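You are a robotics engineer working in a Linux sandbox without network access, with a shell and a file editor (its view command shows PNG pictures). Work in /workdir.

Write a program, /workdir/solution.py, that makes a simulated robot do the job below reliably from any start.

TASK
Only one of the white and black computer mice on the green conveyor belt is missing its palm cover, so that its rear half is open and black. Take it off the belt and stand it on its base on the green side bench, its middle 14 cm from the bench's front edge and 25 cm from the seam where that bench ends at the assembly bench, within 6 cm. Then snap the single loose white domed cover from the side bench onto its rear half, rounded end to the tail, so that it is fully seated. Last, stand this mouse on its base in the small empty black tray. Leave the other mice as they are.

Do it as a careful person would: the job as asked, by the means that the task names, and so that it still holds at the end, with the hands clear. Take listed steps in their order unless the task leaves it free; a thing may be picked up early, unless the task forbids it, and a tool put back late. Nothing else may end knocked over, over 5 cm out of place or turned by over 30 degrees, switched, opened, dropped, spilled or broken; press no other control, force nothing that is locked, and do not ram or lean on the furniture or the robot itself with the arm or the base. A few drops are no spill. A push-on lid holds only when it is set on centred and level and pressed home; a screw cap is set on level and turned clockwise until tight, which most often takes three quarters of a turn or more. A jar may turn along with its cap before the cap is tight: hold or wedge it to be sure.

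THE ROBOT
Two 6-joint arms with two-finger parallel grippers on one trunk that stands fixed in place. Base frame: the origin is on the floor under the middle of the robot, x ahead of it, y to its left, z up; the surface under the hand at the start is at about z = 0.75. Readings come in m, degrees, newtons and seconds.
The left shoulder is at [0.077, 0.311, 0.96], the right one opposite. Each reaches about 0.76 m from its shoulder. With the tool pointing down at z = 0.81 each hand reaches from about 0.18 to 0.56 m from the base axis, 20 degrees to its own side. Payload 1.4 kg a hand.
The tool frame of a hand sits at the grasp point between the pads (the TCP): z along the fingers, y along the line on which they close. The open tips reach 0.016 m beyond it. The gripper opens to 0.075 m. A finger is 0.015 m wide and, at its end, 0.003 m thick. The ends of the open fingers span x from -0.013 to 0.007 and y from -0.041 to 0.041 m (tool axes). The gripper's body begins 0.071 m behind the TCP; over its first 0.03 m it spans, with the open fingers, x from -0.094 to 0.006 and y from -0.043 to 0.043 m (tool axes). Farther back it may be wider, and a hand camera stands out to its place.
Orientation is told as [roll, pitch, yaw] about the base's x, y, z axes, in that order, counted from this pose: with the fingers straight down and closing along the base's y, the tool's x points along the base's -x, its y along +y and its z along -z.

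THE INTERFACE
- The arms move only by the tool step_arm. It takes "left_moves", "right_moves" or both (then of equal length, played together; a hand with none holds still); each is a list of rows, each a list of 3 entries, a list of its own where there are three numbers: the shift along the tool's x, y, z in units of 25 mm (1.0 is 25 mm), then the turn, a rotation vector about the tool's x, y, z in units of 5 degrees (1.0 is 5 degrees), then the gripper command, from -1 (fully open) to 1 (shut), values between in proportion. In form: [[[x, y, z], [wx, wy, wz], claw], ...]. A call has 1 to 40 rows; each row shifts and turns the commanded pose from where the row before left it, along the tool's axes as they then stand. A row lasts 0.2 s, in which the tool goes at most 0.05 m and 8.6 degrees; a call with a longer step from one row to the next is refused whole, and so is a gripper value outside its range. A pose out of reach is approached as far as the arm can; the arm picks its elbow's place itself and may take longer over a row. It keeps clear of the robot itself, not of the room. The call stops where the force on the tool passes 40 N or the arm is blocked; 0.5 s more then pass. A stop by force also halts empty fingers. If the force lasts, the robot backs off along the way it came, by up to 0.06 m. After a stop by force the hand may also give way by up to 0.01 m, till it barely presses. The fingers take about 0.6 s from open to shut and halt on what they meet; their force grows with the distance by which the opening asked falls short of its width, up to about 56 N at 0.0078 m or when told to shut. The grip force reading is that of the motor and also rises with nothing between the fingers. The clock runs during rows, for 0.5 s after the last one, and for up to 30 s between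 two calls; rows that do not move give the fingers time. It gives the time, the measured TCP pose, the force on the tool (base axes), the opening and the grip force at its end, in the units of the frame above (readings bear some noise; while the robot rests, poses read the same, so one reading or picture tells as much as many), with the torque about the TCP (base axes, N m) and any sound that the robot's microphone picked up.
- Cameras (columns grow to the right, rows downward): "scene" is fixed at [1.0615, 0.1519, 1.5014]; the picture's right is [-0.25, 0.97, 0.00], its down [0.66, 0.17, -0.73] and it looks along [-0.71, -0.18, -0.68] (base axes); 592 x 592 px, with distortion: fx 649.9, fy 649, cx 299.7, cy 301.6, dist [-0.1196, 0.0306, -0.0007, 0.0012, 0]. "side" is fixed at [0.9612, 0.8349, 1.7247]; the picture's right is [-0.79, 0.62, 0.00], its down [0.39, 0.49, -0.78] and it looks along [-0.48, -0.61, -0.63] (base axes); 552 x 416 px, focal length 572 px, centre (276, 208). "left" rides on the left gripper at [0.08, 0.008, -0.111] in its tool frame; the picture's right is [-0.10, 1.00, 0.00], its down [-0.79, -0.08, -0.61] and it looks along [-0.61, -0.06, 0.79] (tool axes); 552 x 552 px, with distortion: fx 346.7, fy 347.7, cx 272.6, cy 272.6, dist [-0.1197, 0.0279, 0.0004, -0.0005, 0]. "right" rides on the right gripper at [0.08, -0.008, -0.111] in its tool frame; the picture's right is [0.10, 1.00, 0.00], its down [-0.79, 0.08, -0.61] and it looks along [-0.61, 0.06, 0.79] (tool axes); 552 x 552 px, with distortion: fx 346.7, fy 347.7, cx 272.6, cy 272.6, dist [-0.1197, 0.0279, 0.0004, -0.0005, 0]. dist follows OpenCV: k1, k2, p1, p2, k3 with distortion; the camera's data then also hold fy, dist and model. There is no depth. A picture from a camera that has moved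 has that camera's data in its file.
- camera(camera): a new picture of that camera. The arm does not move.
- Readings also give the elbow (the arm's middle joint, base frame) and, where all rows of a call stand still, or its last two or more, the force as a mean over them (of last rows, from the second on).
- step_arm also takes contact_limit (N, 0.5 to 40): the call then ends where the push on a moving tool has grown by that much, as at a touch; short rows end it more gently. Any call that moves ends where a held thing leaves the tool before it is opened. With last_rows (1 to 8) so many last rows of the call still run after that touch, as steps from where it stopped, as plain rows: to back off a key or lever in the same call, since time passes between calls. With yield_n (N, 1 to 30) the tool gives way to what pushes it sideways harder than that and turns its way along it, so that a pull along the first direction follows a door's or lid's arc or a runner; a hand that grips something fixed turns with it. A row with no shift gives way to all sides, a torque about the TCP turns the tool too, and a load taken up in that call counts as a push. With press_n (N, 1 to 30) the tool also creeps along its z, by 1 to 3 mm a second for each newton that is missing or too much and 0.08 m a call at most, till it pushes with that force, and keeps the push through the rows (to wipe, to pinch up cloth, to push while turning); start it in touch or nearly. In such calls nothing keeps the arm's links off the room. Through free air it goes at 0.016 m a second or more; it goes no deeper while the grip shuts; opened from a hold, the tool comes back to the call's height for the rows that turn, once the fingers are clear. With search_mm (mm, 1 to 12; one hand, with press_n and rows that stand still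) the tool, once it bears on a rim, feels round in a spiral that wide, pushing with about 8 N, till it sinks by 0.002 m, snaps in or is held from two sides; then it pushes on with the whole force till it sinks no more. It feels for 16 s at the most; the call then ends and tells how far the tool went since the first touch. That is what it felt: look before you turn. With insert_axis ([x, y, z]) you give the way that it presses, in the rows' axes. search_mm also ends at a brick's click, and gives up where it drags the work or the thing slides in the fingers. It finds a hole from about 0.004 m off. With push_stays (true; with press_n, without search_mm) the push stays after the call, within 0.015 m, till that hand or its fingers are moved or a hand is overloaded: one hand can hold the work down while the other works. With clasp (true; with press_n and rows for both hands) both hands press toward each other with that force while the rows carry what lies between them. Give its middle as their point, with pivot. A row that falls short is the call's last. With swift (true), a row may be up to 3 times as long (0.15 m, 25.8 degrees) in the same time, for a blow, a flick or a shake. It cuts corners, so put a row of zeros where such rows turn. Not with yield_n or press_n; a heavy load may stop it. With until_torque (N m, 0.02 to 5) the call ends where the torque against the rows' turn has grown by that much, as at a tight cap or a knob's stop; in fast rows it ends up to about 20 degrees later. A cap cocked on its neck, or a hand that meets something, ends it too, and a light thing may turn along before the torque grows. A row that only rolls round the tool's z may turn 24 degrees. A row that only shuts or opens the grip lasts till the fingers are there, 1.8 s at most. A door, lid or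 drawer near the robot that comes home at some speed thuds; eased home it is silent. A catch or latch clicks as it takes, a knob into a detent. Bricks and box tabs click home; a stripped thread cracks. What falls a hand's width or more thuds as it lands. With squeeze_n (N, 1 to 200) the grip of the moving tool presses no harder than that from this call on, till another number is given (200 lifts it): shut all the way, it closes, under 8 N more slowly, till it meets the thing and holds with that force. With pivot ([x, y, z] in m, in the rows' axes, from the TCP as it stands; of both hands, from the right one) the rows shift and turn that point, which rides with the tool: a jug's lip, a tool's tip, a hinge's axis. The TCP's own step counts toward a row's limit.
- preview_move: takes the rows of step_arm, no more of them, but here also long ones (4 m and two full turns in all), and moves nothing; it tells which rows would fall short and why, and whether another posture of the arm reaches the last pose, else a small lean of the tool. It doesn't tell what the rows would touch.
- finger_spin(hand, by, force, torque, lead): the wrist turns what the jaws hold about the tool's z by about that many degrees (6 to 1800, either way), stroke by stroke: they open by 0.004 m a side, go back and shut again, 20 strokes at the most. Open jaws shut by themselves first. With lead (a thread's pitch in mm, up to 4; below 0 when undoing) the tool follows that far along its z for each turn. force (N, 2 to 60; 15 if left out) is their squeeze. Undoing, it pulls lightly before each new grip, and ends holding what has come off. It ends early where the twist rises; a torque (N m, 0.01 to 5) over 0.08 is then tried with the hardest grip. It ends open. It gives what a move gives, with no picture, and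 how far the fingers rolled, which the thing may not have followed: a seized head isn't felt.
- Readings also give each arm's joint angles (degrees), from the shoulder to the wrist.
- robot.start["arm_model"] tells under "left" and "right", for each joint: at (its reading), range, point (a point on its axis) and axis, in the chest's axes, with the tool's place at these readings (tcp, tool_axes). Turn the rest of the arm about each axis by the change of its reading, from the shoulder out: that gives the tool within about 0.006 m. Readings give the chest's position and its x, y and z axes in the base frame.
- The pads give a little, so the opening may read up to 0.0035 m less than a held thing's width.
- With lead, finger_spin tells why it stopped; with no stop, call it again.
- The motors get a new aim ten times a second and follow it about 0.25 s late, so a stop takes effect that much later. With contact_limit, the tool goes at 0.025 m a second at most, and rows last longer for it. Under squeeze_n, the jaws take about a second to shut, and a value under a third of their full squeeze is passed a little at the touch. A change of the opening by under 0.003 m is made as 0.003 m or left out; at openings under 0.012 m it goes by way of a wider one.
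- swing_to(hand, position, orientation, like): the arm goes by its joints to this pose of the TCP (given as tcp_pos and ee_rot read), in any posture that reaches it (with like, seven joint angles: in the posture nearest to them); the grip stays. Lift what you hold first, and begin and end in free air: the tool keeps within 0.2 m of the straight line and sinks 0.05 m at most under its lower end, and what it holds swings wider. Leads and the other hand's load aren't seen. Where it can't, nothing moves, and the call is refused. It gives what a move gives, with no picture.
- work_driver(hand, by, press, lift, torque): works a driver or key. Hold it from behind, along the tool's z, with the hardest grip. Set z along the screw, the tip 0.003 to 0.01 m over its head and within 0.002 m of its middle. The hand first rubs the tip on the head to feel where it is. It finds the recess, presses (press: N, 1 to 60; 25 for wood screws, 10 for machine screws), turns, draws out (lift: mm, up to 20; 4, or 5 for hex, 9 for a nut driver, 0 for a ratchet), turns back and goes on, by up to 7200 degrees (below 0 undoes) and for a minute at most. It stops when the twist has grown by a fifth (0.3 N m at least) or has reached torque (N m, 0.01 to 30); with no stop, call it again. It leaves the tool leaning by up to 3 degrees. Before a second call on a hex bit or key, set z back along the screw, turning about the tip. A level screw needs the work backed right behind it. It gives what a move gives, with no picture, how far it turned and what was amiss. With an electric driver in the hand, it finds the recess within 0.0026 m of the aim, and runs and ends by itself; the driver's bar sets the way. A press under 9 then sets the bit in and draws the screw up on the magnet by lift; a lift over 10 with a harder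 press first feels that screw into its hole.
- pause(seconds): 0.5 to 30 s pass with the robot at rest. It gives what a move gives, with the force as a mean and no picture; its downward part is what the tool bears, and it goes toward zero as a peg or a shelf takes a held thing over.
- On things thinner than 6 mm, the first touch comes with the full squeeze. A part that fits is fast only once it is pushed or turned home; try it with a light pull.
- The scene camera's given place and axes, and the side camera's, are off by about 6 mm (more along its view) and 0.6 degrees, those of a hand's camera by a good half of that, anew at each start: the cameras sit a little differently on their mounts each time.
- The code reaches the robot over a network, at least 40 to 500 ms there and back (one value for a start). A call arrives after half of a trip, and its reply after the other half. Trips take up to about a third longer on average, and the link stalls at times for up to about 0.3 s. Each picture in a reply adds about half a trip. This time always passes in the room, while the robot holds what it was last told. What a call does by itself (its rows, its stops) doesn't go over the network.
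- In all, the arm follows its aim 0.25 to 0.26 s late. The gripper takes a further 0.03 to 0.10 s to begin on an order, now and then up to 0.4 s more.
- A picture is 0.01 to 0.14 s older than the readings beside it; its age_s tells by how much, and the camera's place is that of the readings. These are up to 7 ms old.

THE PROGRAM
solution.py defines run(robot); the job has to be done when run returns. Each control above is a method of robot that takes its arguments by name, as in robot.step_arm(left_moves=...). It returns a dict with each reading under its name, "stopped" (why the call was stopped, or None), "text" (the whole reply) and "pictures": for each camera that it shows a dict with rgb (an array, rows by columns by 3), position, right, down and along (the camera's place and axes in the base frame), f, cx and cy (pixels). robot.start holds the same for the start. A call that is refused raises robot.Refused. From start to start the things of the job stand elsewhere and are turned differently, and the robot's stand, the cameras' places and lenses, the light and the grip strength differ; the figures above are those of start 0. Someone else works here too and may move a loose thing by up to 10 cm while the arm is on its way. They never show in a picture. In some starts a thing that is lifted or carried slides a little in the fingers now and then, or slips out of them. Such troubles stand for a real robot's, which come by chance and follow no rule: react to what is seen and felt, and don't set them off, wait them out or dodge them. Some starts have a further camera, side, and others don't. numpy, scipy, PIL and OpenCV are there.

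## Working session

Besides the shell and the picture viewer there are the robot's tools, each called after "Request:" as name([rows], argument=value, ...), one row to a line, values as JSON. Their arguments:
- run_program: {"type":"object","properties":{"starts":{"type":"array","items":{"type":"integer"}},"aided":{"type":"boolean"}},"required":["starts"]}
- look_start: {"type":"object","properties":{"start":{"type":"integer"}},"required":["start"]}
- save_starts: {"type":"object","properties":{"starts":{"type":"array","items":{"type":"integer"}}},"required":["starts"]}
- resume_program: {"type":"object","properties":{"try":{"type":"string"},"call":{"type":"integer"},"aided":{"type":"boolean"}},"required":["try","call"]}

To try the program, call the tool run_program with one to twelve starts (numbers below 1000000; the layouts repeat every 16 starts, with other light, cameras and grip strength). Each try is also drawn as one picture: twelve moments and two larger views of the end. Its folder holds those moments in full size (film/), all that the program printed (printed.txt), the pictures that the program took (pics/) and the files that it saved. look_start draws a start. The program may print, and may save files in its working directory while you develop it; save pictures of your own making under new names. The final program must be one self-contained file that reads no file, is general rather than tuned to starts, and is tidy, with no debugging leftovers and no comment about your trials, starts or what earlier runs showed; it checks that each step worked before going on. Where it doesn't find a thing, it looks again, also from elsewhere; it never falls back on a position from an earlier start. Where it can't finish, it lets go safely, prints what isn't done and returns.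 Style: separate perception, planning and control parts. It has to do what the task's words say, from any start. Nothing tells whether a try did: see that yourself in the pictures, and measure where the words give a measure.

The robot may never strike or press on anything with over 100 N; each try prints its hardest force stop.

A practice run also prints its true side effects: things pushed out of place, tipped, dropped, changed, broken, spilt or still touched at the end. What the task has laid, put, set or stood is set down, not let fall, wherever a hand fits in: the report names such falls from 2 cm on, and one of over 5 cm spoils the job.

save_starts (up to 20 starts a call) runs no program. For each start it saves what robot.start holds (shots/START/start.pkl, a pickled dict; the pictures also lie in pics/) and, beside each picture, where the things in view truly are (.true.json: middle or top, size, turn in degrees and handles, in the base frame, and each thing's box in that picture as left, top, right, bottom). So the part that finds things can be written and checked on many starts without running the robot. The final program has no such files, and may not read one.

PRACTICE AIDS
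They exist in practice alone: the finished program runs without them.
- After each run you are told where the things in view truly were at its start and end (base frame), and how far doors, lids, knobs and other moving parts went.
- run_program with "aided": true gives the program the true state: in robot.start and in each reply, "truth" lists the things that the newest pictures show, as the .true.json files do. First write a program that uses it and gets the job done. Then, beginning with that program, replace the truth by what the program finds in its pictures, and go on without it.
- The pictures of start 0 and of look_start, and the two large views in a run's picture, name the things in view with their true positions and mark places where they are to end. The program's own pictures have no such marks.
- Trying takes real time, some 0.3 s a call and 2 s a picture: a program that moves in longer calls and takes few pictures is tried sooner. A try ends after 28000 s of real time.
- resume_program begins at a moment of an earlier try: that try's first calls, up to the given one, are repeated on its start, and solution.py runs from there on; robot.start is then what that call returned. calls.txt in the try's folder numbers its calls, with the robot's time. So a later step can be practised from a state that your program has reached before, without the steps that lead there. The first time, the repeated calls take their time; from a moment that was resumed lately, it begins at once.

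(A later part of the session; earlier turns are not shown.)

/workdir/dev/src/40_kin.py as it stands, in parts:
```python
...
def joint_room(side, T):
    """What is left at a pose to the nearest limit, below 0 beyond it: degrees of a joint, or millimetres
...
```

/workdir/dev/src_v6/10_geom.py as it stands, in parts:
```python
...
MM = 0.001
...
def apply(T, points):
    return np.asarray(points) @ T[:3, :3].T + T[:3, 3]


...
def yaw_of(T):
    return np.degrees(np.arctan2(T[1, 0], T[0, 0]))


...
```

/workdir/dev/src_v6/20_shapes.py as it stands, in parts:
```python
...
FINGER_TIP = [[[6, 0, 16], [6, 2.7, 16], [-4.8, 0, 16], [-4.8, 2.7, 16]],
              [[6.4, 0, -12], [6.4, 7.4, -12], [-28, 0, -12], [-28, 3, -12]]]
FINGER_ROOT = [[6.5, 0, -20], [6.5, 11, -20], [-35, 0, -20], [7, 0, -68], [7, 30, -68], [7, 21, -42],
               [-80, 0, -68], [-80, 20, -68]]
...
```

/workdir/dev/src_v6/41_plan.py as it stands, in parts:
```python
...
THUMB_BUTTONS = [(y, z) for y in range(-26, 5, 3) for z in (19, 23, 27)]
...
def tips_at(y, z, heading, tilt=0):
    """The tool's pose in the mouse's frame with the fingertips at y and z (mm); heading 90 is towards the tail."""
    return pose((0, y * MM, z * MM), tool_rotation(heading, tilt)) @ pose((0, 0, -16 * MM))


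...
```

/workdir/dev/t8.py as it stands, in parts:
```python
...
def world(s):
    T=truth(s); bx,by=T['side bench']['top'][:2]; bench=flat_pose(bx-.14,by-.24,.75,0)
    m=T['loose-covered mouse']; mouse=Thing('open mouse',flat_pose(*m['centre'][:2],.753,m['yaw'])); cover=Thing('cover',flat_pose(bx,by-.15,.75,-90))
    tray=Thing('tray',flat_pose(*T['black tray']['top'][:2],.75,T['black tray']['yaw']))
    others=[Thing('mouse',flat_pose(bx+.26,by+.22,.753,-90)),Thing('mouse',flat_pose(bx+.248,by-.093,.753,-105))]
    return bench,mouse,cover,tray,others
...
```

```bash
cd /workdir/dev; export OMP_NUM_THREADS=1 OPENBLAS_NUM_THREADS=1; cat src/20_shapes.py; cat src/40_kin.py; cat src/60_arm.py; cat lib.py
```

```text
# ======================================================================================
# Shapes: each thing is a few convex parts. Tables are in millimetres. A thing's frame
# lies on the ground under its middle, with z up and y towards the mouse's tail.
# ======================================================================================

class Part:
    """A convex body.

    colour: the picture channel in which it stands out, or None if it only hides other parts;
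    tone: how it looks from afar; behind: the parts that can hide its outline;
    open_end: the slice of its points that is a cut, not a face; rimmed: that cut is a visible edge.
    """

    def __init__(self, points, colour=None, tone=None, behind=(), open_end=None, rimmed=False):
        grid = np.asarray(points, float) * MM
        self.points = grid.reshape(-1, 3)
        self.coarse = self.points[::5] if len(self.points) > 200 else self.points
        self.colour, self.tone, self.behind = colour, tone, behind
        self.faces = ConvexHull(self.coarse).equations if tone else None
        self.open = np.zeros(len(self.points), bool)
        self.ring = self.inner = None
        if open_end is not None:
            index = np.arange(len(self.points)).reshape(grid.shape[:2])
            self.open[index[open_end]] = True
            if rimmed:
                self.ring, self.inner = index[open_end], index[1 if open_end == 0 else -2]

    def hides(self, points, eye):
        """Which points this body hides from the eye."""
        depth = points @ self.faces[:, :3].T + self.faces[:, 3]
        slope = (eye - points) @ self.faces[:, :3].T
        crossing = -depth / np.where(slope == 0, 1e-12, slope)
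        return np.where(slope < 0, crossing, 0.02).max(1) < np.where(slope > 0, crossing, 1).min(1)


def loft(sections, rings=24, around=33):
    """A dome through sections of: y, half width, lower edge, top, squareness."""
    table = np.array(sections, float)
    k = np.arange(len(table))
    y, w, low, top, n = PchipInterpolator(k, table)(np.linspace(0, k[-1], rings)).T[:, :, None]
    angle = np.linspace(0, np.pi, around)
    c, s = np.cos(angle), np.sin(angle)
    r = (abs(c) ** n + abs(s) ** n) ** (-1 / n)
    return np.stack([w * r * c, y + 0 * c, low + (top - low) * r * s], -1)


def mirrored(points):
    points = np.array(points, float)
    return np.stack([points, points * [-1, 1, 1]], 1)


def rounded_rectangle(half_x, half_y, radius, z):
    angle = np.radians(np.arange(0, 91, 30))
    corner = np.c_[half_x - radius + radius * np.cos(angle), half_y - radius + radius * np.sin(angle), z + 0 * angle]
    return np.concatenate([corner * [sx, sy, 1] for sx in (1, -1) for sy in (1, -1)])


BASE_FRONT = [[12.1, -61.3, 13.6], [20.1, -59.8, 13.6], [26.4, -54.6, 12.4], [30.6, -30.0, 15.4], [14.0, -60.7, 0.1],
              [19.4, -58.2, 0.8], [25.5, -52.5, 1.4], [27.5, -37.1, 1.7], [32.6, -10.2, 16.0], [30.3, 11.2, 2.0]]
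BASE_REAR = [[32.6, 21.8, 14.2], [32.2, 34.2, 11.7], [28.0, 46.2, 10.5], [20.9, 55.2, 9.3], [13.2, 60.9, 8.6],
             [5.0, 63.5, 8.2], [32.6, 20.5, 4.0], [32.0, 32.9, 2.9], [26.9, 44.5, 2.6], [20.5, 54.3, 2.3],
             [12.2, 61.3, 1.9], [3.5, 64.5, 2.0]]
OVER_BASE = ("shell", "strip", "arch", "hump", "cover")
MOUSE_BODY = {
    "base": Part(mirrored(BASE_FRONT + BASE_REAR), "dark", "dark", OVER_BASE),
    "shell": Part(loft([
        [-62.2, 10.6, 18.1, 19.1, 2.3], [-58.7, 20.5, 15.5, 20.2, 3.2], [-56.2, 23.5, 15.6, 21.2, 3.6],
        [-50.3, 28.2, 17.3, 23.1, 3.2], [-24.5, 30.7, 22.4, 31.0, 3.0], [4.0, 31.0, 25.8, 37.4, 3.4]]),
        "white", "white", ("strip", "wheel"), -1, True),
    "slot": Part(mirrored([[4.6, -52.5, 22.2], [4.9, -42.0, 24.8]]), "slot", None, ("wheel",), -1),
    "speed": Part(mirrored([[0.6, -18.3, 33.3], [4.2, -14.3, 34.0], [4.1, -1.9, 36.9], [0.6, 1.3, 37.9]]),
                  "yellow", None, ("wheel",)),
    "strip": Part([[28, -56, 16], [26.4, -50, 22], [31, -47, 13], [32.5, -45, 21.5], [33.4, -19, 18.6],
                   [30, -33.5, 26], [33.5, 3.6, 22], [31, 4, 28]]),
    "wheel": Part(mirrored([[3, -46.5, 25], [3, -41.6, 31.7], [3, -34.7, 34.3], [3, -28.6, 33.4], [3, -24.6, 30.5]])),
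    "arch": Part(loft([[4.2, 32.3, 16.2, 38.3, 3.2], [11.3, 32.3, 16.5, 38.4, 3.0]], 2, 21), "dark", "dark",
                 ("base", "shell", "strip", "wheel", "hump", "cover")),
}
HUMP = Part(mirrored([[24, 14, 16], [12, 13, 33], [12, 30, 30], [12, 44, 23], [22, 40, 13], [13, 50, 12], [9, 55, 15]]),
            None, "dark")
DOME = loft([[15.0, 32.8, 15.6, 39.9, 2.5], [21.9, 32.6, 14.6, 39.8, 2.5], [32.5, 32.2, 13.1, 38.2, 2.6],
             [47.0, 27.5, 11.3, 31.9, 2.6], [56.7, 19.6, 9.8, 24.3, 2.5], [61.5, 12.6, 9.0, 18.2, 2.7],
             [64.0, 5.3, 8.6, 13.2, 2.6]])
SEAT = pose(np.array([0, 38.0, 12.3]) * MM, turn("x", -8.4))    # the seated cover in the mouse's frame

MOUSE_FRONT = dict(MOUSE_BODY, base=Part(mirrored(BASE_FRONT), "dark", "dark", OVER_BASE, slice(-2, None)),
                   arch=Part(MOUSE_BODY["arch"].points / MM, None, "dark"))
OPEN_MOUSE = dict(MOUSE_BODY, hump=HUMP)
WHOLE_MOUSE = dict(MOUSE_BODY, cover=Part(DOME, "white", "white", ("shell", "arch"), 0, True))
COVER = {"cover": Part(apply(inv(SEAT), DOME * MM) / MM, "white", "white", (), 0, True)}
TRAY = {"tray": Part(np.r_[rounded_rectangle(69, 78.8, 7.5, 17), rounded_rectangle(64.7, 74.7, 4, 0)], "dark", "plain")}
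TRAY_FLOOR = 4 * MM

SHAPES = {"open mouse": OPEN_MOUSE, "mouse": WHOLE_MOUSE, "mouse front": MOUSE_FRONT, "cover": COVER, "tray": TRAY}
LOOKALIKE = {"open mouse": WHOLE_MOUSE, "mouse": OPEN_MOUSE}
# The room that a thing takes: half width, half length, corner radius, wall thickness, and its height along y
MOUSE_BLOCK = (33, 63, 24, 99, ((-63, -30, 0, 40, 63), (25, 36, 40, 40, 30)))
BLOCKS = {"open mouse": MOUSE_BLOCK, "mouse": MOUSE_BLOCK,
          "cover": (33, 26, 12, 99, ((0,), (31,))), "tray": (70, 80, 7, 7, ((0,), (20,)))}

FINGER_TIP = [[[6, 0, 16], [6, 2.7, 16], [-4.8, 0, 16], [-4.8, 2.7, 16]],
              [[6.4, 0, -12], [6.4, 7.4, -12], [-28, 0, -12], [-28, 3, -12]]]
FINGER_ROOT = [[6.5, 0, -20], [6.5, 11, -20], [-35, 0, -20], [7, 0, -68], [7, 30, -68], [7, 21, -42],
               [-80, 0, -68], [-80, 20, -68]]
PALM = [[x, y, z] for x in (-94, 7) for y in (-60, 60) for z in (-66, -80)]


class Thing:
    """A loose thing of some kind, its pose T as last seen, and the carries that have failed to pick it up."""

    def __init__(self, kind, T=None):
        self.kind, self.T, self.failed = kind, T, []


def fingers(points, gap):
    """Both fingers' points in the tool frame (mm) at this opening."""
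    one = np.array(points, float) + [0, gap / MM / 2, 0]
    return one, one * [1, -1, 1]




# ======================================================================================
# Planning: the arms' kinematics. Joints: swing, shoulder, elbow, wrist pitch, roll, spin
# ======================================================================================

SIDES = ("left", "right")
ARM_FOOT = {"left": np.array([0.06, 0.3]), "right": np.array([0.06, -0.3])}
SHOULDER_OUT, SHOULDER_HEIGHT = 0.02, 0.96
UPPER_ARM, FOREARM, WRIST_LINK = 0.264, 0.2522, 0.074
ELBOW_STRAIGHT = 13.76
LONGEST_STRETCH, STEADY_STRETCH = 0.5149, 0.5115    # from shoulder to wrist; a straighter arm can't be steered finely
WRIST_TO_TCP = np.array([0.044, 0.0, 0.1663])
DOWN = np.diag([-1.0, 1.0, -1.0])
JOINT_LOW = np.array([-140, -88, 22, -88, -88, -118])
JOINT_HIGH = np.array([140, 118, 160, 88, 88, 118])
STAND_FRONT, STAND_TOP = 0.155, 0.832       # the robot keeps its hands out of this block
SHOULDER_RADIUS = 0.056                     # and out of this ball
HAND_CORNERS = np.array([[0, 45, 28, 15], [0, -45, 28, 15], [0, 58, -40, 17], [0, -58, -40, 17],
                         [-75, 50, -68, 19], [-75, -50, -68, 19], [80, 0, -111, 34]]) * MM     # centre and radius


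def solve_arm(side, T):
    """The joint angles for a tool pose or a stack of them, and the stretch that it takes.

    If that is too long, the angles are those of an arm that points the right way and falls short.
    """
    wrist = T[..., :3, 3] - T[..., :3, :3] @ WRIST_TO_TCP
    dx, dy = wrist[..., 0] - ARM_FOOT[side][0], wrist[..., 1] - ARM_FOOT[side][1]
    swing = np.arctan2(dy, dx)
    c, s, R = np.cos(swing)[..., None], np.sin(swing)[..., None], T[..., :3, :3] @ DOWN
    ahead, across = c * R[..., 0, :] + s * R[..., 1, :], c * R[..., 1, :] - s * R[..., 0, :]
    pitch = np.arctan2(ahead[..., 2], R[..., 2, 2])
    roll, spin = -np.arcsin(np.clip(across[..., 2], -1, 1)), np.arctan2(across[..., 0], across[..., 1])
    out = np.hypot(dx, dy) + WRIST_LINK * np.sin(pitch) - SHOULDER_OUT
    up = wrist[..., 2] + WRIST_LINK * np.cos(pitch) - SHOULDER_HEIGHT
    stretch = np.hypot(out, up)
    span = np.clip(stretch, 0.05, STEADY_STRETCH)
    bend = np.arccos((span ** 2 - UPPER_ARM ** 2 - FOREARM ** 2) / (2 * UPPER_ARM * FOREARM))
    upper = np.arctan2(out, up) - np.arctan2(FOREARM * np.sin(bend), UPPER_ARM + FOREARM * np.cos(bend))
    elbow = bend + np.radians(ELBOW_STRAIGHT)
    return np.degrees(np.stack([swing, upper, elbow, pitch + np.pi - upper - elbow, roll, spin], -1)), stretch


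def joints_for(side, T):
    return solve_arm(side, T)[0]


def tool_at(side, q):
    swing, upper, elbow, flex, roll, spin = q
    pitch = upper + elbow + flex - 180
    angles = np.radians([upper, upper + elbow - ELBOW_STRAIGHT, pitch])
    links = np.array([UPPER_ARM, FOREARM, -WRIST_LINK])
    wrist = turn("z", swing) @ [SHOULDER_OUT + links @ np.sin(angles), 0, SHOULDER_HEIGHT + links @ np.cos(angles)]
    R = turn("z", swing) @ turn("YXZ", [pitch, roll, spin]) @ DOWN
    return pose(wrist + [*ARM_FOOT[side], 0] + R @ WRIST_TO_TCP, R)


def joint_room(side, T):
    """What is left at a pose to the nearest limit, below 0 beyond it: degrees of a joint, or millimetres
    of the arm's stretch or of the hand's way to the robot's body."""
    q, stretch = solve_arm(side, T)
    corners = placed(T, HAND_CORNERS[:, :3])
    off_stand = np.maximum(corners[..., 0] - STAND_FRONT, corners[..., 2] - STAND_TOP)
    off_shoulder = np.linalg.norm(corners - [*ARM_FOOT[side], SHOULDER_HEIGHT], axis=-1) - SHOULDER_RADIUS
    off_body = np.minimum(off_stand, off_shoulder) - HAND_CORNERS[:, 3]
    return np.min([np.minimum(q - JOINT_LOW, JOINT_HIGH - q).min(-1),
                   (LONGEST_STRETCH - stretch) / MM, off_body.min(-1) / MM], 0)


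def straight_path(side, A, B, shares):
    """Poses from A to B on a straight line, turning about the vertical the way that the wrist allows."""
    _, _, z, w = Rotation.from_matrix(B[:3, :3] @ A[:3, :3].T).as_quat()
    change = joints_for(side, B) - joints_for(side, A)
    by_joints = change[0] + change[5]
    twist = by_joints + wrap(2 * np.degrees(np.arctan2(z, w)) - by_joints)
    rest = rotvec(A[:3, :3].T @ turn("z", -twist) @ B[:3, :3])
    return [pose(A[:3, 3] + s * (B[:3, 3] - A[:3, 3]), turn("z", s * twist) @ A[:3, :3] @ from_rotvec(s * rest))
            for s in shares]


# ======================================================================================
# Control: one arm with its gripper and camera
# ======================================================================================

JOINT_FRICTION = np.array([0.16, 0.68, 0.3, 0.17, 0.3, 0.24])    # how far each joint trails its aim, in degrees
JOINT_STIFFNESS = np.array([1.4, 1.4, 1.4, 0.7, 0.17, 0.17])     # N m for each degree
FREE_HEIGHT = TABLE_HEIGHT + 0.085                               # an empty hand passes over the loose things here
PARKED = {"left": pose((0.28, 0.48, 0.95), tool_rotation(20, 0)),
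          "right": pose((0.28, -0.46, 0.95), tool_rotation(-20, 0))}


class Trouble(Exception):
    """A step did not work."""


class Arm:
    """Poses are in the base frame as this arm reports it; its camera measures things in that same frame."""

    def __init__(self, robot, side):
        self.robot, self.side = robot, side
        self.claw, self.heard_snap, self.slipped = -1.0, False, False
        self.sag = self.empty_sag = np.zeros(6)     # what the joints' aims need on top of the angles wanted
        self.load = self.held = None                # the thing in the fingers, and its pose in the tool frame
        self.way_back = None                        # the tool's pose after it had lifted the load, and by how much
        self.read(robot.start)
        self.aim = self.T
        self.given_mount = inv(self.T) @ View(robot.start["pictures"][side]).T
        self.mount, self.mount_fits = self.given_mount, []

    def read(self, reply):
        self.T = pose(reply[self.side + "_tcp_pos"], turn("xyz", reply[self.side + "_ee_rot"]) @ DOWN)
        self.gap = reply[self.side + "_finger_gap"]
        self.upward_force = reply[self.side + "_wrist_force"][2]
        self.heard_snap |= "snap" in reply["text"]
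        self.slipped |= "left the tool" in reply["text"]

    def send(self, aims, **options):
        """Plays a list of commanded poses; tells whether it got to their end or near it."""
        for first in range(0, len(aims), 40):
            rows, last = [], self.aim
            for aim in aims[first:first + 40]:
                step, last = inv(last) @ aim, aim
                rows.append([(step[:3, 3] / 0.025).tolist(), (rotvec(step) / 5).tolist(), self.claw])
            try:
                reply = self.robot.step_arm(**{self.side + "_moves": rows}, **options)
            except self.robot.Refused as refusal:
                raise Trouble("a move was refused (%s)" % refusal)
            self.read(reply)
            if reply["stopped"] or "out of reach" in reply["text"]:
                self.aim = self.T
                return not reply["stopped"] and gap_between(self.T, aims[-1])[0] < 0.015
            self.aim = last
        return True

    def aims_for(self, target, speed):
        """Commanded poses that take the tool straight to the target, each joint led by its friction."""
        distance, angle = gap_between(self.T, target)
        sweep = abs(joints_for(self.side, target) - joints_for(self.side, self.T))
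        count = int(np.ceil(max(distance / (0.2 * speed), max(angle, sweep[0] + sweep[5]) / 5.0))) + 1
        steps = np.minimum(1.0, np.minimum(np.arange(count) + 1, np.arange(count, 0, -1)) / 2)
        q, lead, aims = joints_for(self.side, self.T), np.zeros(6), []
        for T in straight_path(self.side, self.T, target, np.cumsum(steps) / steps.sum()):
            before, q = q, np.clip(joints_for(self.side, T), JOINT_LOW, JOINT_HIGH)
            lead = np.clip(lead + (q - before) / 0.08, -1, 1)
            aims.append(tool_at(self.side, q + self.sag + lead * JOINT_FRICTION))
        return aims + aims[-1:], lead

    def move(self, target, speed=0.12, within=4 * MM):
        """Goes to a pose through free air, or as near as the joints allow, and corrects until it is there."""
        q = np.clip(joints_for(self.side, target), JOINT_LOW, JOINT_HIGH)
        target = tool_at(self.side, q)
        for _ in range(5):
            aims, lead = self.aims_for(target, speed)
            if not self.send(aims):
                raise Trouble("the %s arm was stopped" % self.side)
            self.sag = self.sag + 0.3 * np.clip((q - joints_for(self.side, self.T)) * abs(lead), -0.8, 0.8)
            if close(self.T, target, within, 0.4 + 300 * within):
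                return

    def rise(self, height):
        if self.T[2, 3] < height - 0.01:
            self.move(shifted(self.T, (height - self.T[2, 3]) * UP), 0.08, 0.01)

    def travel(self, target):
        """Takes the empty hand to a pose, over the things on the table."""
        if np.linalg.norm(target[:2, 3] - self.T[:2, 3]) > 0.02 or gap_between(self.T, target)[1] > 12:
            self.rise(FREE_HEIGHT)
            self.move(shifted(target, max(FREE_HEIGHT - target[2, 3], 0) * UP), 0.18, 0.012)
        self.move(target, 0.1, 0.006)

    def park(self):
        if gap_between(self.T, PARKED[self.side])[0] > 0.03:
            self.rise(FREE_HEIGHT + 0.05)
            self.move(PARKED[self.side], 0.2, 0.02)

    def lower(self, expected):
        """Goes down in small steps until the tool no longer follows, which it should do after the expected way."""
        start, lags, forces, depth = self.T, [], [], 0.0
        while depth < expected + 0.035:
            near = depth > expected - 0.016
            depth += (2 if near else 4) * MM
            aims, _ = self.aims_for(shifted(start, -depth * UP), 0.02)
            if not self.send(aims[-2:]):
                raise Trouble("the %s arm was stopped" % self.side)
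            lags.append(depth - (start[2, 3] - self.T[2, 3]))
            forces.append(self.upward_force)
            held_back = lags[-1] - min(lags[-6:])
            pushed_back = len(forces) > 2 and forces[-1] > np.median(forces[:-1]) + 3 and held_back > 1.2 * MM
            if held_back > 7 * MM or (near and (held_back > 4 * MM or pushed_back)):
                return
        raise Trouble("the %s hand found nothing to set its load on" % self.side)

    def push(self, tool, point, force):
        """Lets a point (tool frame) bear with a force vector on what it meets when the tool is at this pose."""
        q = joints_for(self.side, tool)
        moved = np.array([apply(tool_at(self.side, q + 0.01 * e), point) for e in np.eye(6)])
        torques = (moved - apply(tool, point)) / np.radians(0.01) @ force
        aim = tool_at(self.side, q + self.sag + torques / JOINT_STIFFNESS)
        self.send(straight_path(self.side, self.aim, aim, [*np.arange(1, 9) / 8, 1, 1]))

    def ease_off(self, by):
        """Takes a push back, and lifts the tool a little."""
        self.send(straight_path(self.side, self.aim, shifted(self.T, by * UP), np.arange(1, 9) / 8))

    def holds(self):
        return self.gap > 0.054 and not self.slipped

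    def shut(self, squeeze):
        self.claw, self.empty_sag, self.slipped = 1.0, self.sag, False
        self.send([self.aim] * 6, squeeze_n=squeeze)

    def open(self):
        self.send([self.T])
        self.claw, self.sag, self.load = -1.0, self.empty_sag, None
        self.send([self.aim] * 6)

    def look(self):
        """A picture of the hand's camera, with the hand itself masked."""
        view = View(self.robot.camera(camera=self.side)["pictures"][self.side])
        tool = view.T @ inv(self.given_mount)
        if self.claw < 0 and len(self.mount_fits) < 5:
            self.calibrate(view)
        view.T = tool @ self.mount
        tips, roots = fingers(np.reshape(FINGER_TIP, (-1, 3)), self.gap), fingers(FINGER_ROOT, self.gap)
        for body in [np.r_[tip, root[:3]] for tip, root in zip(tips, roots)] + list(roots) + [np.array(PALM)]:
            view.silhouette(apply(inv(self.mount), body * MM), 3, view.hidden)
        return view

    def look_at(self, place, heading, distance=0.27):
        """A picture of the table around a pose, from a distance."""
        self.travel(viewpoint(self.side, self.mount, level(place)[:3, 3], heading, distance))
        return self.look()

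    def calibrate(self, view):
        """Finds how the camera really sits from the open fingertips in its picture."""
        shape = {str(k): Part(tip, "dark", open_end=-1) for k, tip in enumerate(fingers(FINGER_TIP, self.gap))}
        guess = inv(self.given_mount)
        fit = fit_shape(view, shape, guess, (0.3, 0.3, 0.3, 4, 4, 4), (16, 12, 9, 6, 4, 3, 2, 2), 2.0)
        if fit.good(0.75):
            self.mount_fits.append(np.r_[rotvec(inv(guess) @ fit.T), (inv(guess) @ fit.T)[:3, 3] / MM])
            self.mount = inv(guess @ nudge(np.median(self.mount_fits, 0)))
import glob,pickle,json,sys,time
for f in sorted(glob.glob('/workdir/dev/src/[0-8]*.py')): exec(compile(open(f).read(),f,'exec'))
from mont import mont
np.set_printoptions(precision=2,suppress=True,linewidth=200)
def draw(view,shape,T,z=3,crop=110,im=None):
    c=view.pixels(apply(T,np.concatenate([p.points[[0,-1]] for p in shape.values()])).mean(0)*0+apply(T,[0,0,.015]))
    o=np.clip(c.astype(int)-crop,0,view.size-2*crop)
    if im is None:
        im=(255*(view.rgb[o[1]:o[1]+2*crop,o[0]:o[0]+2*crop,::-1]/255)**.7).astype(np.uint8); im=cv2.resize(im,None,fx=z,fy=z,interpolation=cv2.INTER_CUBIC)
    for r in find_edges(view,shape,T,3):
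        for p,s in zip((view.pixels(apply(T,r['points']))-o+.5)*z-.5,r['strength']): cv2.circle(im,(int(round(p[0])),int(round(p[1]))),1,(0,0,255) if s>0 else (255,0,255),-1)
    return im
def truth(s):
    out={}
    for f in glob.glob(f'/workdir/shots/{s}/pics/*.true.json'):
        for t in json.load(open(f))['things']: out.setdefault(t['name'],t)
    return out
def tool(r,h='left'): return pose(r[h+'_tcp_pos'],turn('xyz',r[h+'_ee_rot'])@DOWN)
def six(T): return np.r_[T[:3, 3] / MM, rotvec(T)].round(1)
def jac(side,q):
    T=tool_at(side,q); J=[]
    for e in np.eye(6):
        U=tool_at(side,q+.01*e); J.append(np.r_[(U[:3,3]-T[:3,3]),np.radians(rotvec(U@inv(T)))]/np.radians(.01))
    return np.array(J).T
def toview(e):
    v=View(dict(rgb=cv2.imdecode(e['rgb'],1),right=e['T'][:3,0],down=e['T'][:3,1],along=e['T'][:3,2],position=e['T'][:3,3],f=e['focal'][0],fy=e['focal'][1],cx=e['centre'][0],cy=e['centre'][1],dist=e['dist']))
    v.hidden=np.unpackbits(e['hidden'])[:v.hidden.size].reshape(v.hidden.shape); v.tool=e.get('tool'); v.n=e['n']; v.gap=e.get('gap'); v.mount=e.get('mount'); return v
def load(run):
    L=pickle.load(open((glob.glob(f'/workdir/runs/{run}/log.pkl') or glob.glob(f'/workdir/runs/{run}*/log.pkl'))[0],'rb')); return L,{e['n']:e for e in L if e['kind']=='view'}
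def overlay(L,V,n,crop=None,z=1,marks=True):
    v=toview(V[n]); im=(255*(v.rgb[...,::-1]/255)**.75).astype(np.uint8).copy()
    x0,y0,x1,y1=crop or (0,0,*v.size); im=cv2.resize(im[y0:y1,x0:x1],None,fx=z,fy=z,interpolation=cv2.INTER_CUBIC)
    if marks:
        cs,_=cv2.findContours(cv2.resize(v.hidden[y0:y1,x0:x1],None,fx=z,fy=z),cv2.RETR_LIST,cv2.CHAIN_APPROX_SIMPLE); cv2.drawContours(im,cs,-1,(255,0,0),1)
        F=[e for e in L if e['kind']=='fit' and e['n']==n]; y=36
        for sh in sorted({e['shape'] for e in F}):
            f=max([e for e in F if e['shape']==sh],key=lambda e:e['support']*min(e['count'],60))
            h=[e for e in L if e['kind'] in ('track','find') and e['n']==n and SHAPES[e['what']] is globals()[sh]]
            if h: v.hidden=np.unpackbits(h[0]['hidden'])[:v.hidden.size].reshape(v.hidden.shape)
            for r in find_edges(v,globals()[sh],f['T'],2,4):
                u=v.pixels(apply(f['T'],r['points'])); ok=(r['strength']>.1)&(abs(((u-r['found'])*r['normal']).sum(1))<1)
                for p,k in zip((u-[x0,y0]+.5)*z-.5,ok): cv2.circle(im,(int(round(p[0])),int(round(p[1]))),1,(0,255,0) if k else (0,0,255),-1)
            cv2.putText(im,'%s %.2f %d'%(sh,f['support'],f['count']),(5,y),0,.5,(0,255,255),1); y+=16
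    return im
```

```bash
cd /workdir/dev; export OMP_NUM_THREADS=1 OPENBLAS_NUM_THREADS=1; python t8.py; ls /workdir; ls /workdir/*/ | head -60
```

```text
0 l y23 h-89 t16 h154->150 z22 | r y24 h89 t0 h0->150 z50 | r y20 h89 t0 h150->110 z36 1.8
1 l y20 h89 t8 h-63->-37 z22 | l y24 h89 t8 h0->-37 z50 | r y20 h89 t0 h-37->-72 z36 1.6
2 l y20 h-89 t24 h-150->-135 z22 | l y24 h89 t0 h0->-135 z50 | r y28 h-89 t8 h-135->-95 z36 1.6
3 l y29 h89 t32 h-60->-45 z22 | l y24 h89 t0 h0->-45 z50 | r y20 h89 t0 h-45->41 z36 1.8
4 l y25 h89 t24 h16->-45 z22 | l y24 h89 t0 h0->-45 z50 | r y20 h89 t0 h-45->45 z36 1.5
5 l y-38 h89 t32 h-65->-82 z22 | l y24 h89 t0 h0->-82 z50 | r y35 h-89 t0 h-82->-93 z36 1.5
6 l y20 h-89 t36 h167->-127 z22 | l y24 h89 t0 h0->-127 z50 | r y23 h-89 t16 h-127->-174 z36 2.0
7 l y20 h-89 t24 h-171->150 z22 | r y24 h89 t0 h0->150 z50 | r y35 h-89 t0 h150->144 z36 1.6
8 l y-36 h89 t36 h-26->-90 z22 | l y24 h89 t0 h0->-90 z50 | r y35 h-89 t0 h-90->-93 z36 1.6
9 l y29 h89 t32 h8->7 z22 | l y24 h89 t0 h0->7 z50 | r y25 h89 t24 h7->64 z36 1.9
10 l y-38 h89 t32 h-3->30 z22 | l y24 h89 t0 h0->30 z50 | l y28 h89 t30 h30->-62 z36 1.9
11 l y25 h89 t24 h-9->-45 z22 | l y24 h89 t0 h0->-45 z50 | r y20 h89 t0 h-45->-46 z36 1.6
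12 l y27 h89 t28 h0->59 z22 | l y24 h89 t8 h0->59 z50 | l y28 h-89 t8 h59->73 z36 1.3
13 l y-38 h89 t32 h-35->-82 z22 | l y24 h89 t0 h0->-82 z50 | r y35 h-89 t0 h-82->-172 z36 1.4
14 l y-35 h89 t40 h-29->-90 z22 | l y24 h89 t0 h0->-90 z50 | r y35 h-89 t0 h-90->-162 z36 2.0
15 l y34 h89 t40 h-40->-82 z22 | l y24 h89 t0 h0->-82 z50 | r y28 h-89 t8 h-82->-142 z36 1.4
__pycache__
dev
pics
runs
shots
solution.py
start0
/workdir/__pycache__/:
solution.cpython-313.pyc

/workdir/dev/:
base0.py
build.sh
calls.py
cam0.py
e1.py
e2.py
e3.py
e4.py
e5.py
e6.py
ed.py
exp1.py
exp2.py
exp3.py
exp4.py
exp5.py
exp6.py
exp7.py
f3.pkl
fault.py
faults.py
fit2.py
fit3.py
fitfinger.py
fitmodel.py
hull.py
kin.py
kin0.py
lib.py
m1.png
m2.png
model1.pkl
model2.pkl
model3.pkl
model4.pkl
mont.py
own.pkl
p3.pkl
q3.pkl
r17_0.pkl
r17_1.pkl
sfm.py
sfm2.py
sfm3.py
show.py
sm.sh
src
src_v1
src_v2
src_v3
src_v4
src_v5
src_v6
sv0.pkl
sv1.pkl
t.py
```

```bash
cd /workdir/dev; export OMP_NUM_THREADS=1 OPENBLAS_NUM_THREADS=1; cat > t40.py <<'E'
from t8 import *
def free_of_buttons(tool):
    finger = apply(tool, np.r_[np.reshape(FINGER_TIP, (-1, 3)), FINGER_ROOT] * MM)[:, 1:] / MM
    rim = cv2.convexHull(finger.astype(np.float32))
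    return -max(cv2.pointPolygonTest(rim, point, True) for point in THUMB_BUTTONS)
for s in (3,5,6,8,9,10,12,13,14,15):
    bench,mouse,cover,tray,others=world(s)
    print('layout',s,mouse.T[:3,3].round(3),round(yaw_of(mouse.T)+90))
    for name,rows in (('rear',[(y,4+6*np.sin(np.radians(t)),t) for t in (24,32,40,47,55,62) for y in [next(y for y in range(20,70) if free_of_buttons(tips_at(y,4+6*np.sin(np.radians(t)),90,t))>4)]]),
                      ('mid',[(y,z,t) for y,z,t in [(-10,8,32),(0,8,32),(10,8,32),(10,8,45),(0,8,45)]]),
                      ('nose',[(-38,7,32),(-35,8,40)])):
        print('  ',name,' '.join('y%d t%d:%.0f'%(y,t,joint_room('left',mouse.T@tips_at(y,z,90,t))) for y,z,t in rows))
E
python t40.py; ls /workdir/runs | tail -30; ls /workdir/runs/034_start200010*; cat /workdir/runs/034_start200010/printed.txt | tail -30
```

```text
layout 3 [0.6  0.14 0.75] -60
   rear y25 t24:1 y29 t32:24 y34 t40:41 y40 t47:49 y49 t55:50 y61 t62:46
   mid y-10 t32:43 y0 t32:39 y10 t32:36 y10 t45:54 y0 t45:54
   nose y-38 t32:51 y-35 t40:57
layout 5 [0.64 0.13 0.75] -65
   rear y25 t24:-42 y29 t32:-21 y34 t40:-2 y40 t47:14 y49 t55:28 y61 t62:36
   mid y-10 t32:1 y0 t32:-5 y10 t32:-10 y10 t45:24 y0 t45:29
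   nose y-38 t32:16 y-35 t40:34
layout 6 [0.69 0.2  0.75] 167
   rear y25 t24:-149 y29 t32:-178 y34 t40:-205 y40 t47:-225 y49 t55:-243 y61 t62:-253
   mid y-10 t32:-217 y0 t32:-207 y10 t32:-197 y10 t45:-248 y0 t45:-258
   nose y-38 t32:-245 y-35 t40:-274
layout 8 [0.69 0.18 0.75] -26
   rear y25 t24:-76 y29 t32:-46 y34 t40:-18 y40 t47:2 y49 t55:20 y61 t62:28
   mid y-10 t32:-9 y0 t32:-18 y10 t32:-28 y10 t45:24 y0 t45:33
   nose y-38 t32:18 y-35 t40:42
layout 9 [0.63 0.24 0.75] 8
   rear y25 t24:-2 y29 t32:28 y34 t40:46 y40 t47:55 y49 t55:61 y61 t62:59
   mid y-10 t32:51 y0 t32:46 y10 t32:41 y10 t45:64 y0 t45:67
   nose y-38 t32:62 y-35 t40:65
layout 10 [0.7  0.19 0.75] -3
   rear y25 t24:-75 y29 t32:-44 y34 t40:-16 y40 t47:5 y49 t55:23 y61 t62:30
   mid y-10 t32:-6 y0 t32:-16 y10 t32:-26 y10 t45:27 y0 t45:36
   nose y-38 t32:22 y-35 t40:44
layout 12 [0.61 0.25 0.75] 0
   rear y25 t24:15 y29 t32:41 y34 t40:55 y40 t47:63 y49 t55:64 y61 t62:55
   mid y-10 t32:59 y0 t32:55 y10 t32:50 y10 t45:67 y0 t45:63
   nose y-38 t32:69 y-35 t40:58
layout 13 [0.69 0.19 0.75] -35
   rear y25 t24:-68 y29 t32:-39 y34 t40:-13 y40 t47:6 y49 t55:24 y61 t62:32
   mid y-10 t32:-5 y0 t32:-14 y10 t32:-23 y10 t45:26 y0 t45:34
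   nose y-38 t32:19 y-35 t40:42
layout 14 [0.71 0.15 0.75] -29
   rear y25 t24:-100 y29 t32:-70 y34 t40:-42 y40 t47:-22 y49 t55:-4 y61 t62:4
   mid y-10 t32:-33 y0 t32:-42 y10 t32:-52 y10 t45:-1 y0 t45:9
   nose y-38 t32:-6 y-35 t40:23
layout 15 [0.65 0.19 0.75] -40
   rear y25 t24:-29 y29 t32:-1 y34 t40:24 y40 t47:40 y49 t55:48 y61 t62:52
   mid y-10 t32:31 y0 t32:23 y10 t32:15 y10 t45:49 y0 t45:52
   nose y-38 t32:45 y-35 t40:57
029_start8
029_start9
030_start2
031_start2
032_start0
032_start1
032_start2
032_start3
032_start4
032_start6
032_start7
032_start8
033_start10
033_start12
033_start4
033_start6
033_start7
033_start9
034_start200000
034_start200001
034_start200002
034_start200003
034_start200004
034_start200005
034_start200006
034_start200007
034_start200008
034_start200009
034_start200010
034_start200011
calls.txt
film
film.png
log.pkl
out.txt
pics
printed.txt
solution.py
Done.
end 162 t=273
```

```bash
cd /workdir/dev; export OMP_NUM_THREADS=1 OPENBLAS_NUM_THREADS=1; cat tail.py; head -30 /workdir/runs/034_start200010/calls.txt; grep -c . /workdir/runs/034_start200010/out.txt; grep -il click /workdir/runs/*/out.txt /workdir/runs/*/calls.txt | head -50
```

```text
# ---------------- development only ----------------
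import pickle, os, time, traceback
np.set_printoptions(precision=1, suppress=True, linewidth=200)
LOG = []
SPY = None
class Spy:
    def __init__(self, robot):
        self._r = robot; self.start = robot.start; self.Refused = robot.Refused; self.n = 0; self.truth = {}; self.t = 0
    def __getattr__(self, name):
        f = getattr(self._r, name)
        def g(**kw):
            r = f(**kw); self.n += 1; self.t = r.get('t', self.t)
            for t in r.get('truth') or []: self.truth[t['name']] = t
            e = {k: v for k, v in r.items() if k not in ('pictures', 'truth')}
            extra = [l[:220] for l in r.get('text', '').split('\n') if l and not l.startswith(('left_', 'right_', 'chest', 't:', 'left joints', 'right joints', 'stops so far'))]
            if extra and name != 'camera': print('   !', self.n, name, extra)
            LOG.append(dict(kind='call', n=self.n, name=name, kw=kw, reply=e, truth=r.get('truth')))
            return r
        return g
def _logview(v, side):
    v.n = SPY.n
    LOG.append(dict(kind='view', n=v.n, side=side, rgb=cv2.imencode('.png', v.rgb.astype(np.uint8))[1], T=v.T, focal=v.focal, centre=v.centre, dist=v.dist, hidden=np.packbits(v.hidden)))
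_look = Arm.look
def look(self):
    v = _look(self); _logview(v, self.side); LOG[-1].update(gap=self.gap, mount=self.mount, tool=self.T)
    return v
Arm.look = look
_fit = fit_shape
def fit_shape(view, shape, T0, *a, **k):
    f = _fit(view, shape, T0, *a, **k)
    name = [n for n, s in globals().items() if s is shape and n.isupper()]
    if name:
        if not hasattr(view, 'n'): _logview(view, 'fixed')
        LOG.append(dict(kind='fit', n=view.n, shape=name[0], T0=T0, T=f.T, support=f.support, count=f.count))
    return f
def six(T): return np.r_[T[:3, 3] / MM, rotvec(T)].round(1)
def where(T): return '(%d %d %d h%d l%d)' % (*(T[:3, 3] / MM), wrap(yaw_of(T) + 90), lean_of(T))
_track = track
def track(view, kind, guess, *a, **k):
    i0 = len(LOG); T = _track(view, kind, guess, *a, **k); fs = [e for e in LOG[i0:] if e['kind'] == 'fit']
    LOG.append(dict(kind='track', n=view.n, what=kind, guess=guess, T=T, hidden=np.packbits(view.hidden)))
    print('      .', view.n, kind, ['%.2f/%d' % (e['support'], e['count']) for e in fs], None if T is None else six(inv(guess) @ T))
    return T
_find_all = find_all
def find_all(view, kind, guess, radius, *a, **k):
    t0 = time.process_time(); F = _find_all(view, kind, guess, radius, *a, **k)
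    LOG.append(dict(kind='find', n=SPY.n, what=kind, guess=guess, radius=radius, found=F, hidden=np.packbits(view.hidden)))
    print('    ?', SPY.n, kind, radius, [where(T) for T in F], '%.1fs' % (time.process_time() - t0))
    return F
_plan = plan_carry
def plan_carry(thing, *a, **k):
    p = _plan(thing, *a, **k)
    if p:
        G = SEAT @ p.grasp if thing.kind == 'cover' else p.grasp
        print('  plan', SPY.n, thing.kind, where(thing.T), p.side, 'y%d h%d t%d' % (apply(G, [0, 0, .016])[1] / MM, heading_of(G), np.degrees(np.arccos(min(1, -G[2, 2]))).round()), '->', where(p.end), 'z%d' % (p.height / MM), 'RELAY' * int(p.relay), 'room %d' % joint_room(p.side, thing.T @ p.grasp))
    else: print('  plan', SPY.n, thing.kind, where(thing.T), None)
    return p
def _wrap(name):
    f = getattr(Job, name)
    def g(self, *a, **k):
        print('#', SPY.n, 't=%d' % SPY.t, name)
        try: return f(self, *a, **k)
        except Trouble as e:
            if name != 'recover': print('   TROUBLE', SPY.n, e, [x.name for x in traceback.extract_tb(e.__traceback__)[1:]])
            raise
    setattr(Job, name, g)
for _n in ('examine', 'rehearse', 'survey', 'stand_on_bench', 'bring_cover', 'lay_cover', 'seat_cover', 'press', 'stand_in_tray', 'recover'): _wrap(_n)
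_ce = Job.cover_error
def cover_error(self, *a):
    e = _ce(self, *a); print('error', SPY.n, six(e), centred(e)); return e
Job.cover_error = cover_error
_fcb = find_cover_by
def find_cover_by(view, mouse):
    T = _fcb(view, mouse); print('cover by', SPY.n, None if T is None else six(inv(mouse @ SEAT) @ T)); return T
_si = stands_in
def stands_in(a, b):
    r = _si(a, b); print('in tray', six(inv(a) @ b), r); return r
_lower = Arm.lower
def lower(self, expected):
    z = self.T[2, 3]; n = SPY.n
    try: _lower(self, expected)
    finally: print('lowered', SPY.n, 'expected %.0f went %.0f' % (expected / MM, (z - self.T[2, 3]) / MM), 'F', [e['reply'][self.side + '_wrist_force'][2] for e in LOG if e['kind'] == 'call' and e['n'] > n][-5:])
Arm.lower = lower
_run = run
def run(robot):
    global SPY
    import contextlib
    SPY = Spy(robot)
    with open('out.txt', 'w', buffering=1) as f, contextlib.redirect_stdout(f):
        try: _run(SPY)
        except Exception: traceback.print_exc(file=f)
        print('end', SPY.n, 't=%d' % SPY.t)
    pickle.dump(LOG, open('log.pkl', 'wb'))
    print(''.join(l for l in open('out.txt') if l.startswith(('Looking', 'Done', 'Not done', 'Traceback', 'end')))[:400])
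1 5.2 s step_arm
2 11.1 s step_arm
3 11.2 s camera
4 41.5 s camera
5 50.4 s step_arm
6 51.6 s step_arm
7 51.8 s camera
8 60.5 s step_arm
9 61.8 s step_arm
10 63.1 s step_arm
11 64.4 s step_arm
12 64.6 s camera
13 66.9 s step_arm
14 68.2 s step_arm
15 69.5 s step_arm
16 69.6 s camera
17 71.6 s step_arm
18 71.8 s camera
19 74.5 s step_arm
20 74.7 s camera
21 76.7 s step_arm
22 78.2 s step_arm
23 79.5 s step_arm
24 80.8 s step_arm
25 82.0 s step_arm
26 82.2 s camera
27 86.9 s step_arm
28 87.1 s camera
29 88.6 s step_arm
30 89.6 s step_arm
87
/workdir/runs/017_start10/out.txt
/workdir/runs/017_start5/out.txt
/workdir/runs/017_start8/out.txt
/workdir/runs/020_start26/out.txt
/workdir/runs/020_start30/out.txt
/workdir/runs/021_start13/out.txt
/workdir/runs/022_start1005/out.txt
/workdir/runs/022_start234570/out.txt
/workdir/runs/023_start1005/out.txt
/workdir/runs/023_start30/out.txt
/workdir/runs/024_start1005/out.txt
/workdir/runs/027_start13/out.txt
/workdir/runs/029_start10/out.txt
/workdir/runs/029_start9/out.txt
/workdir/runs/034_start200010/out.txt
```

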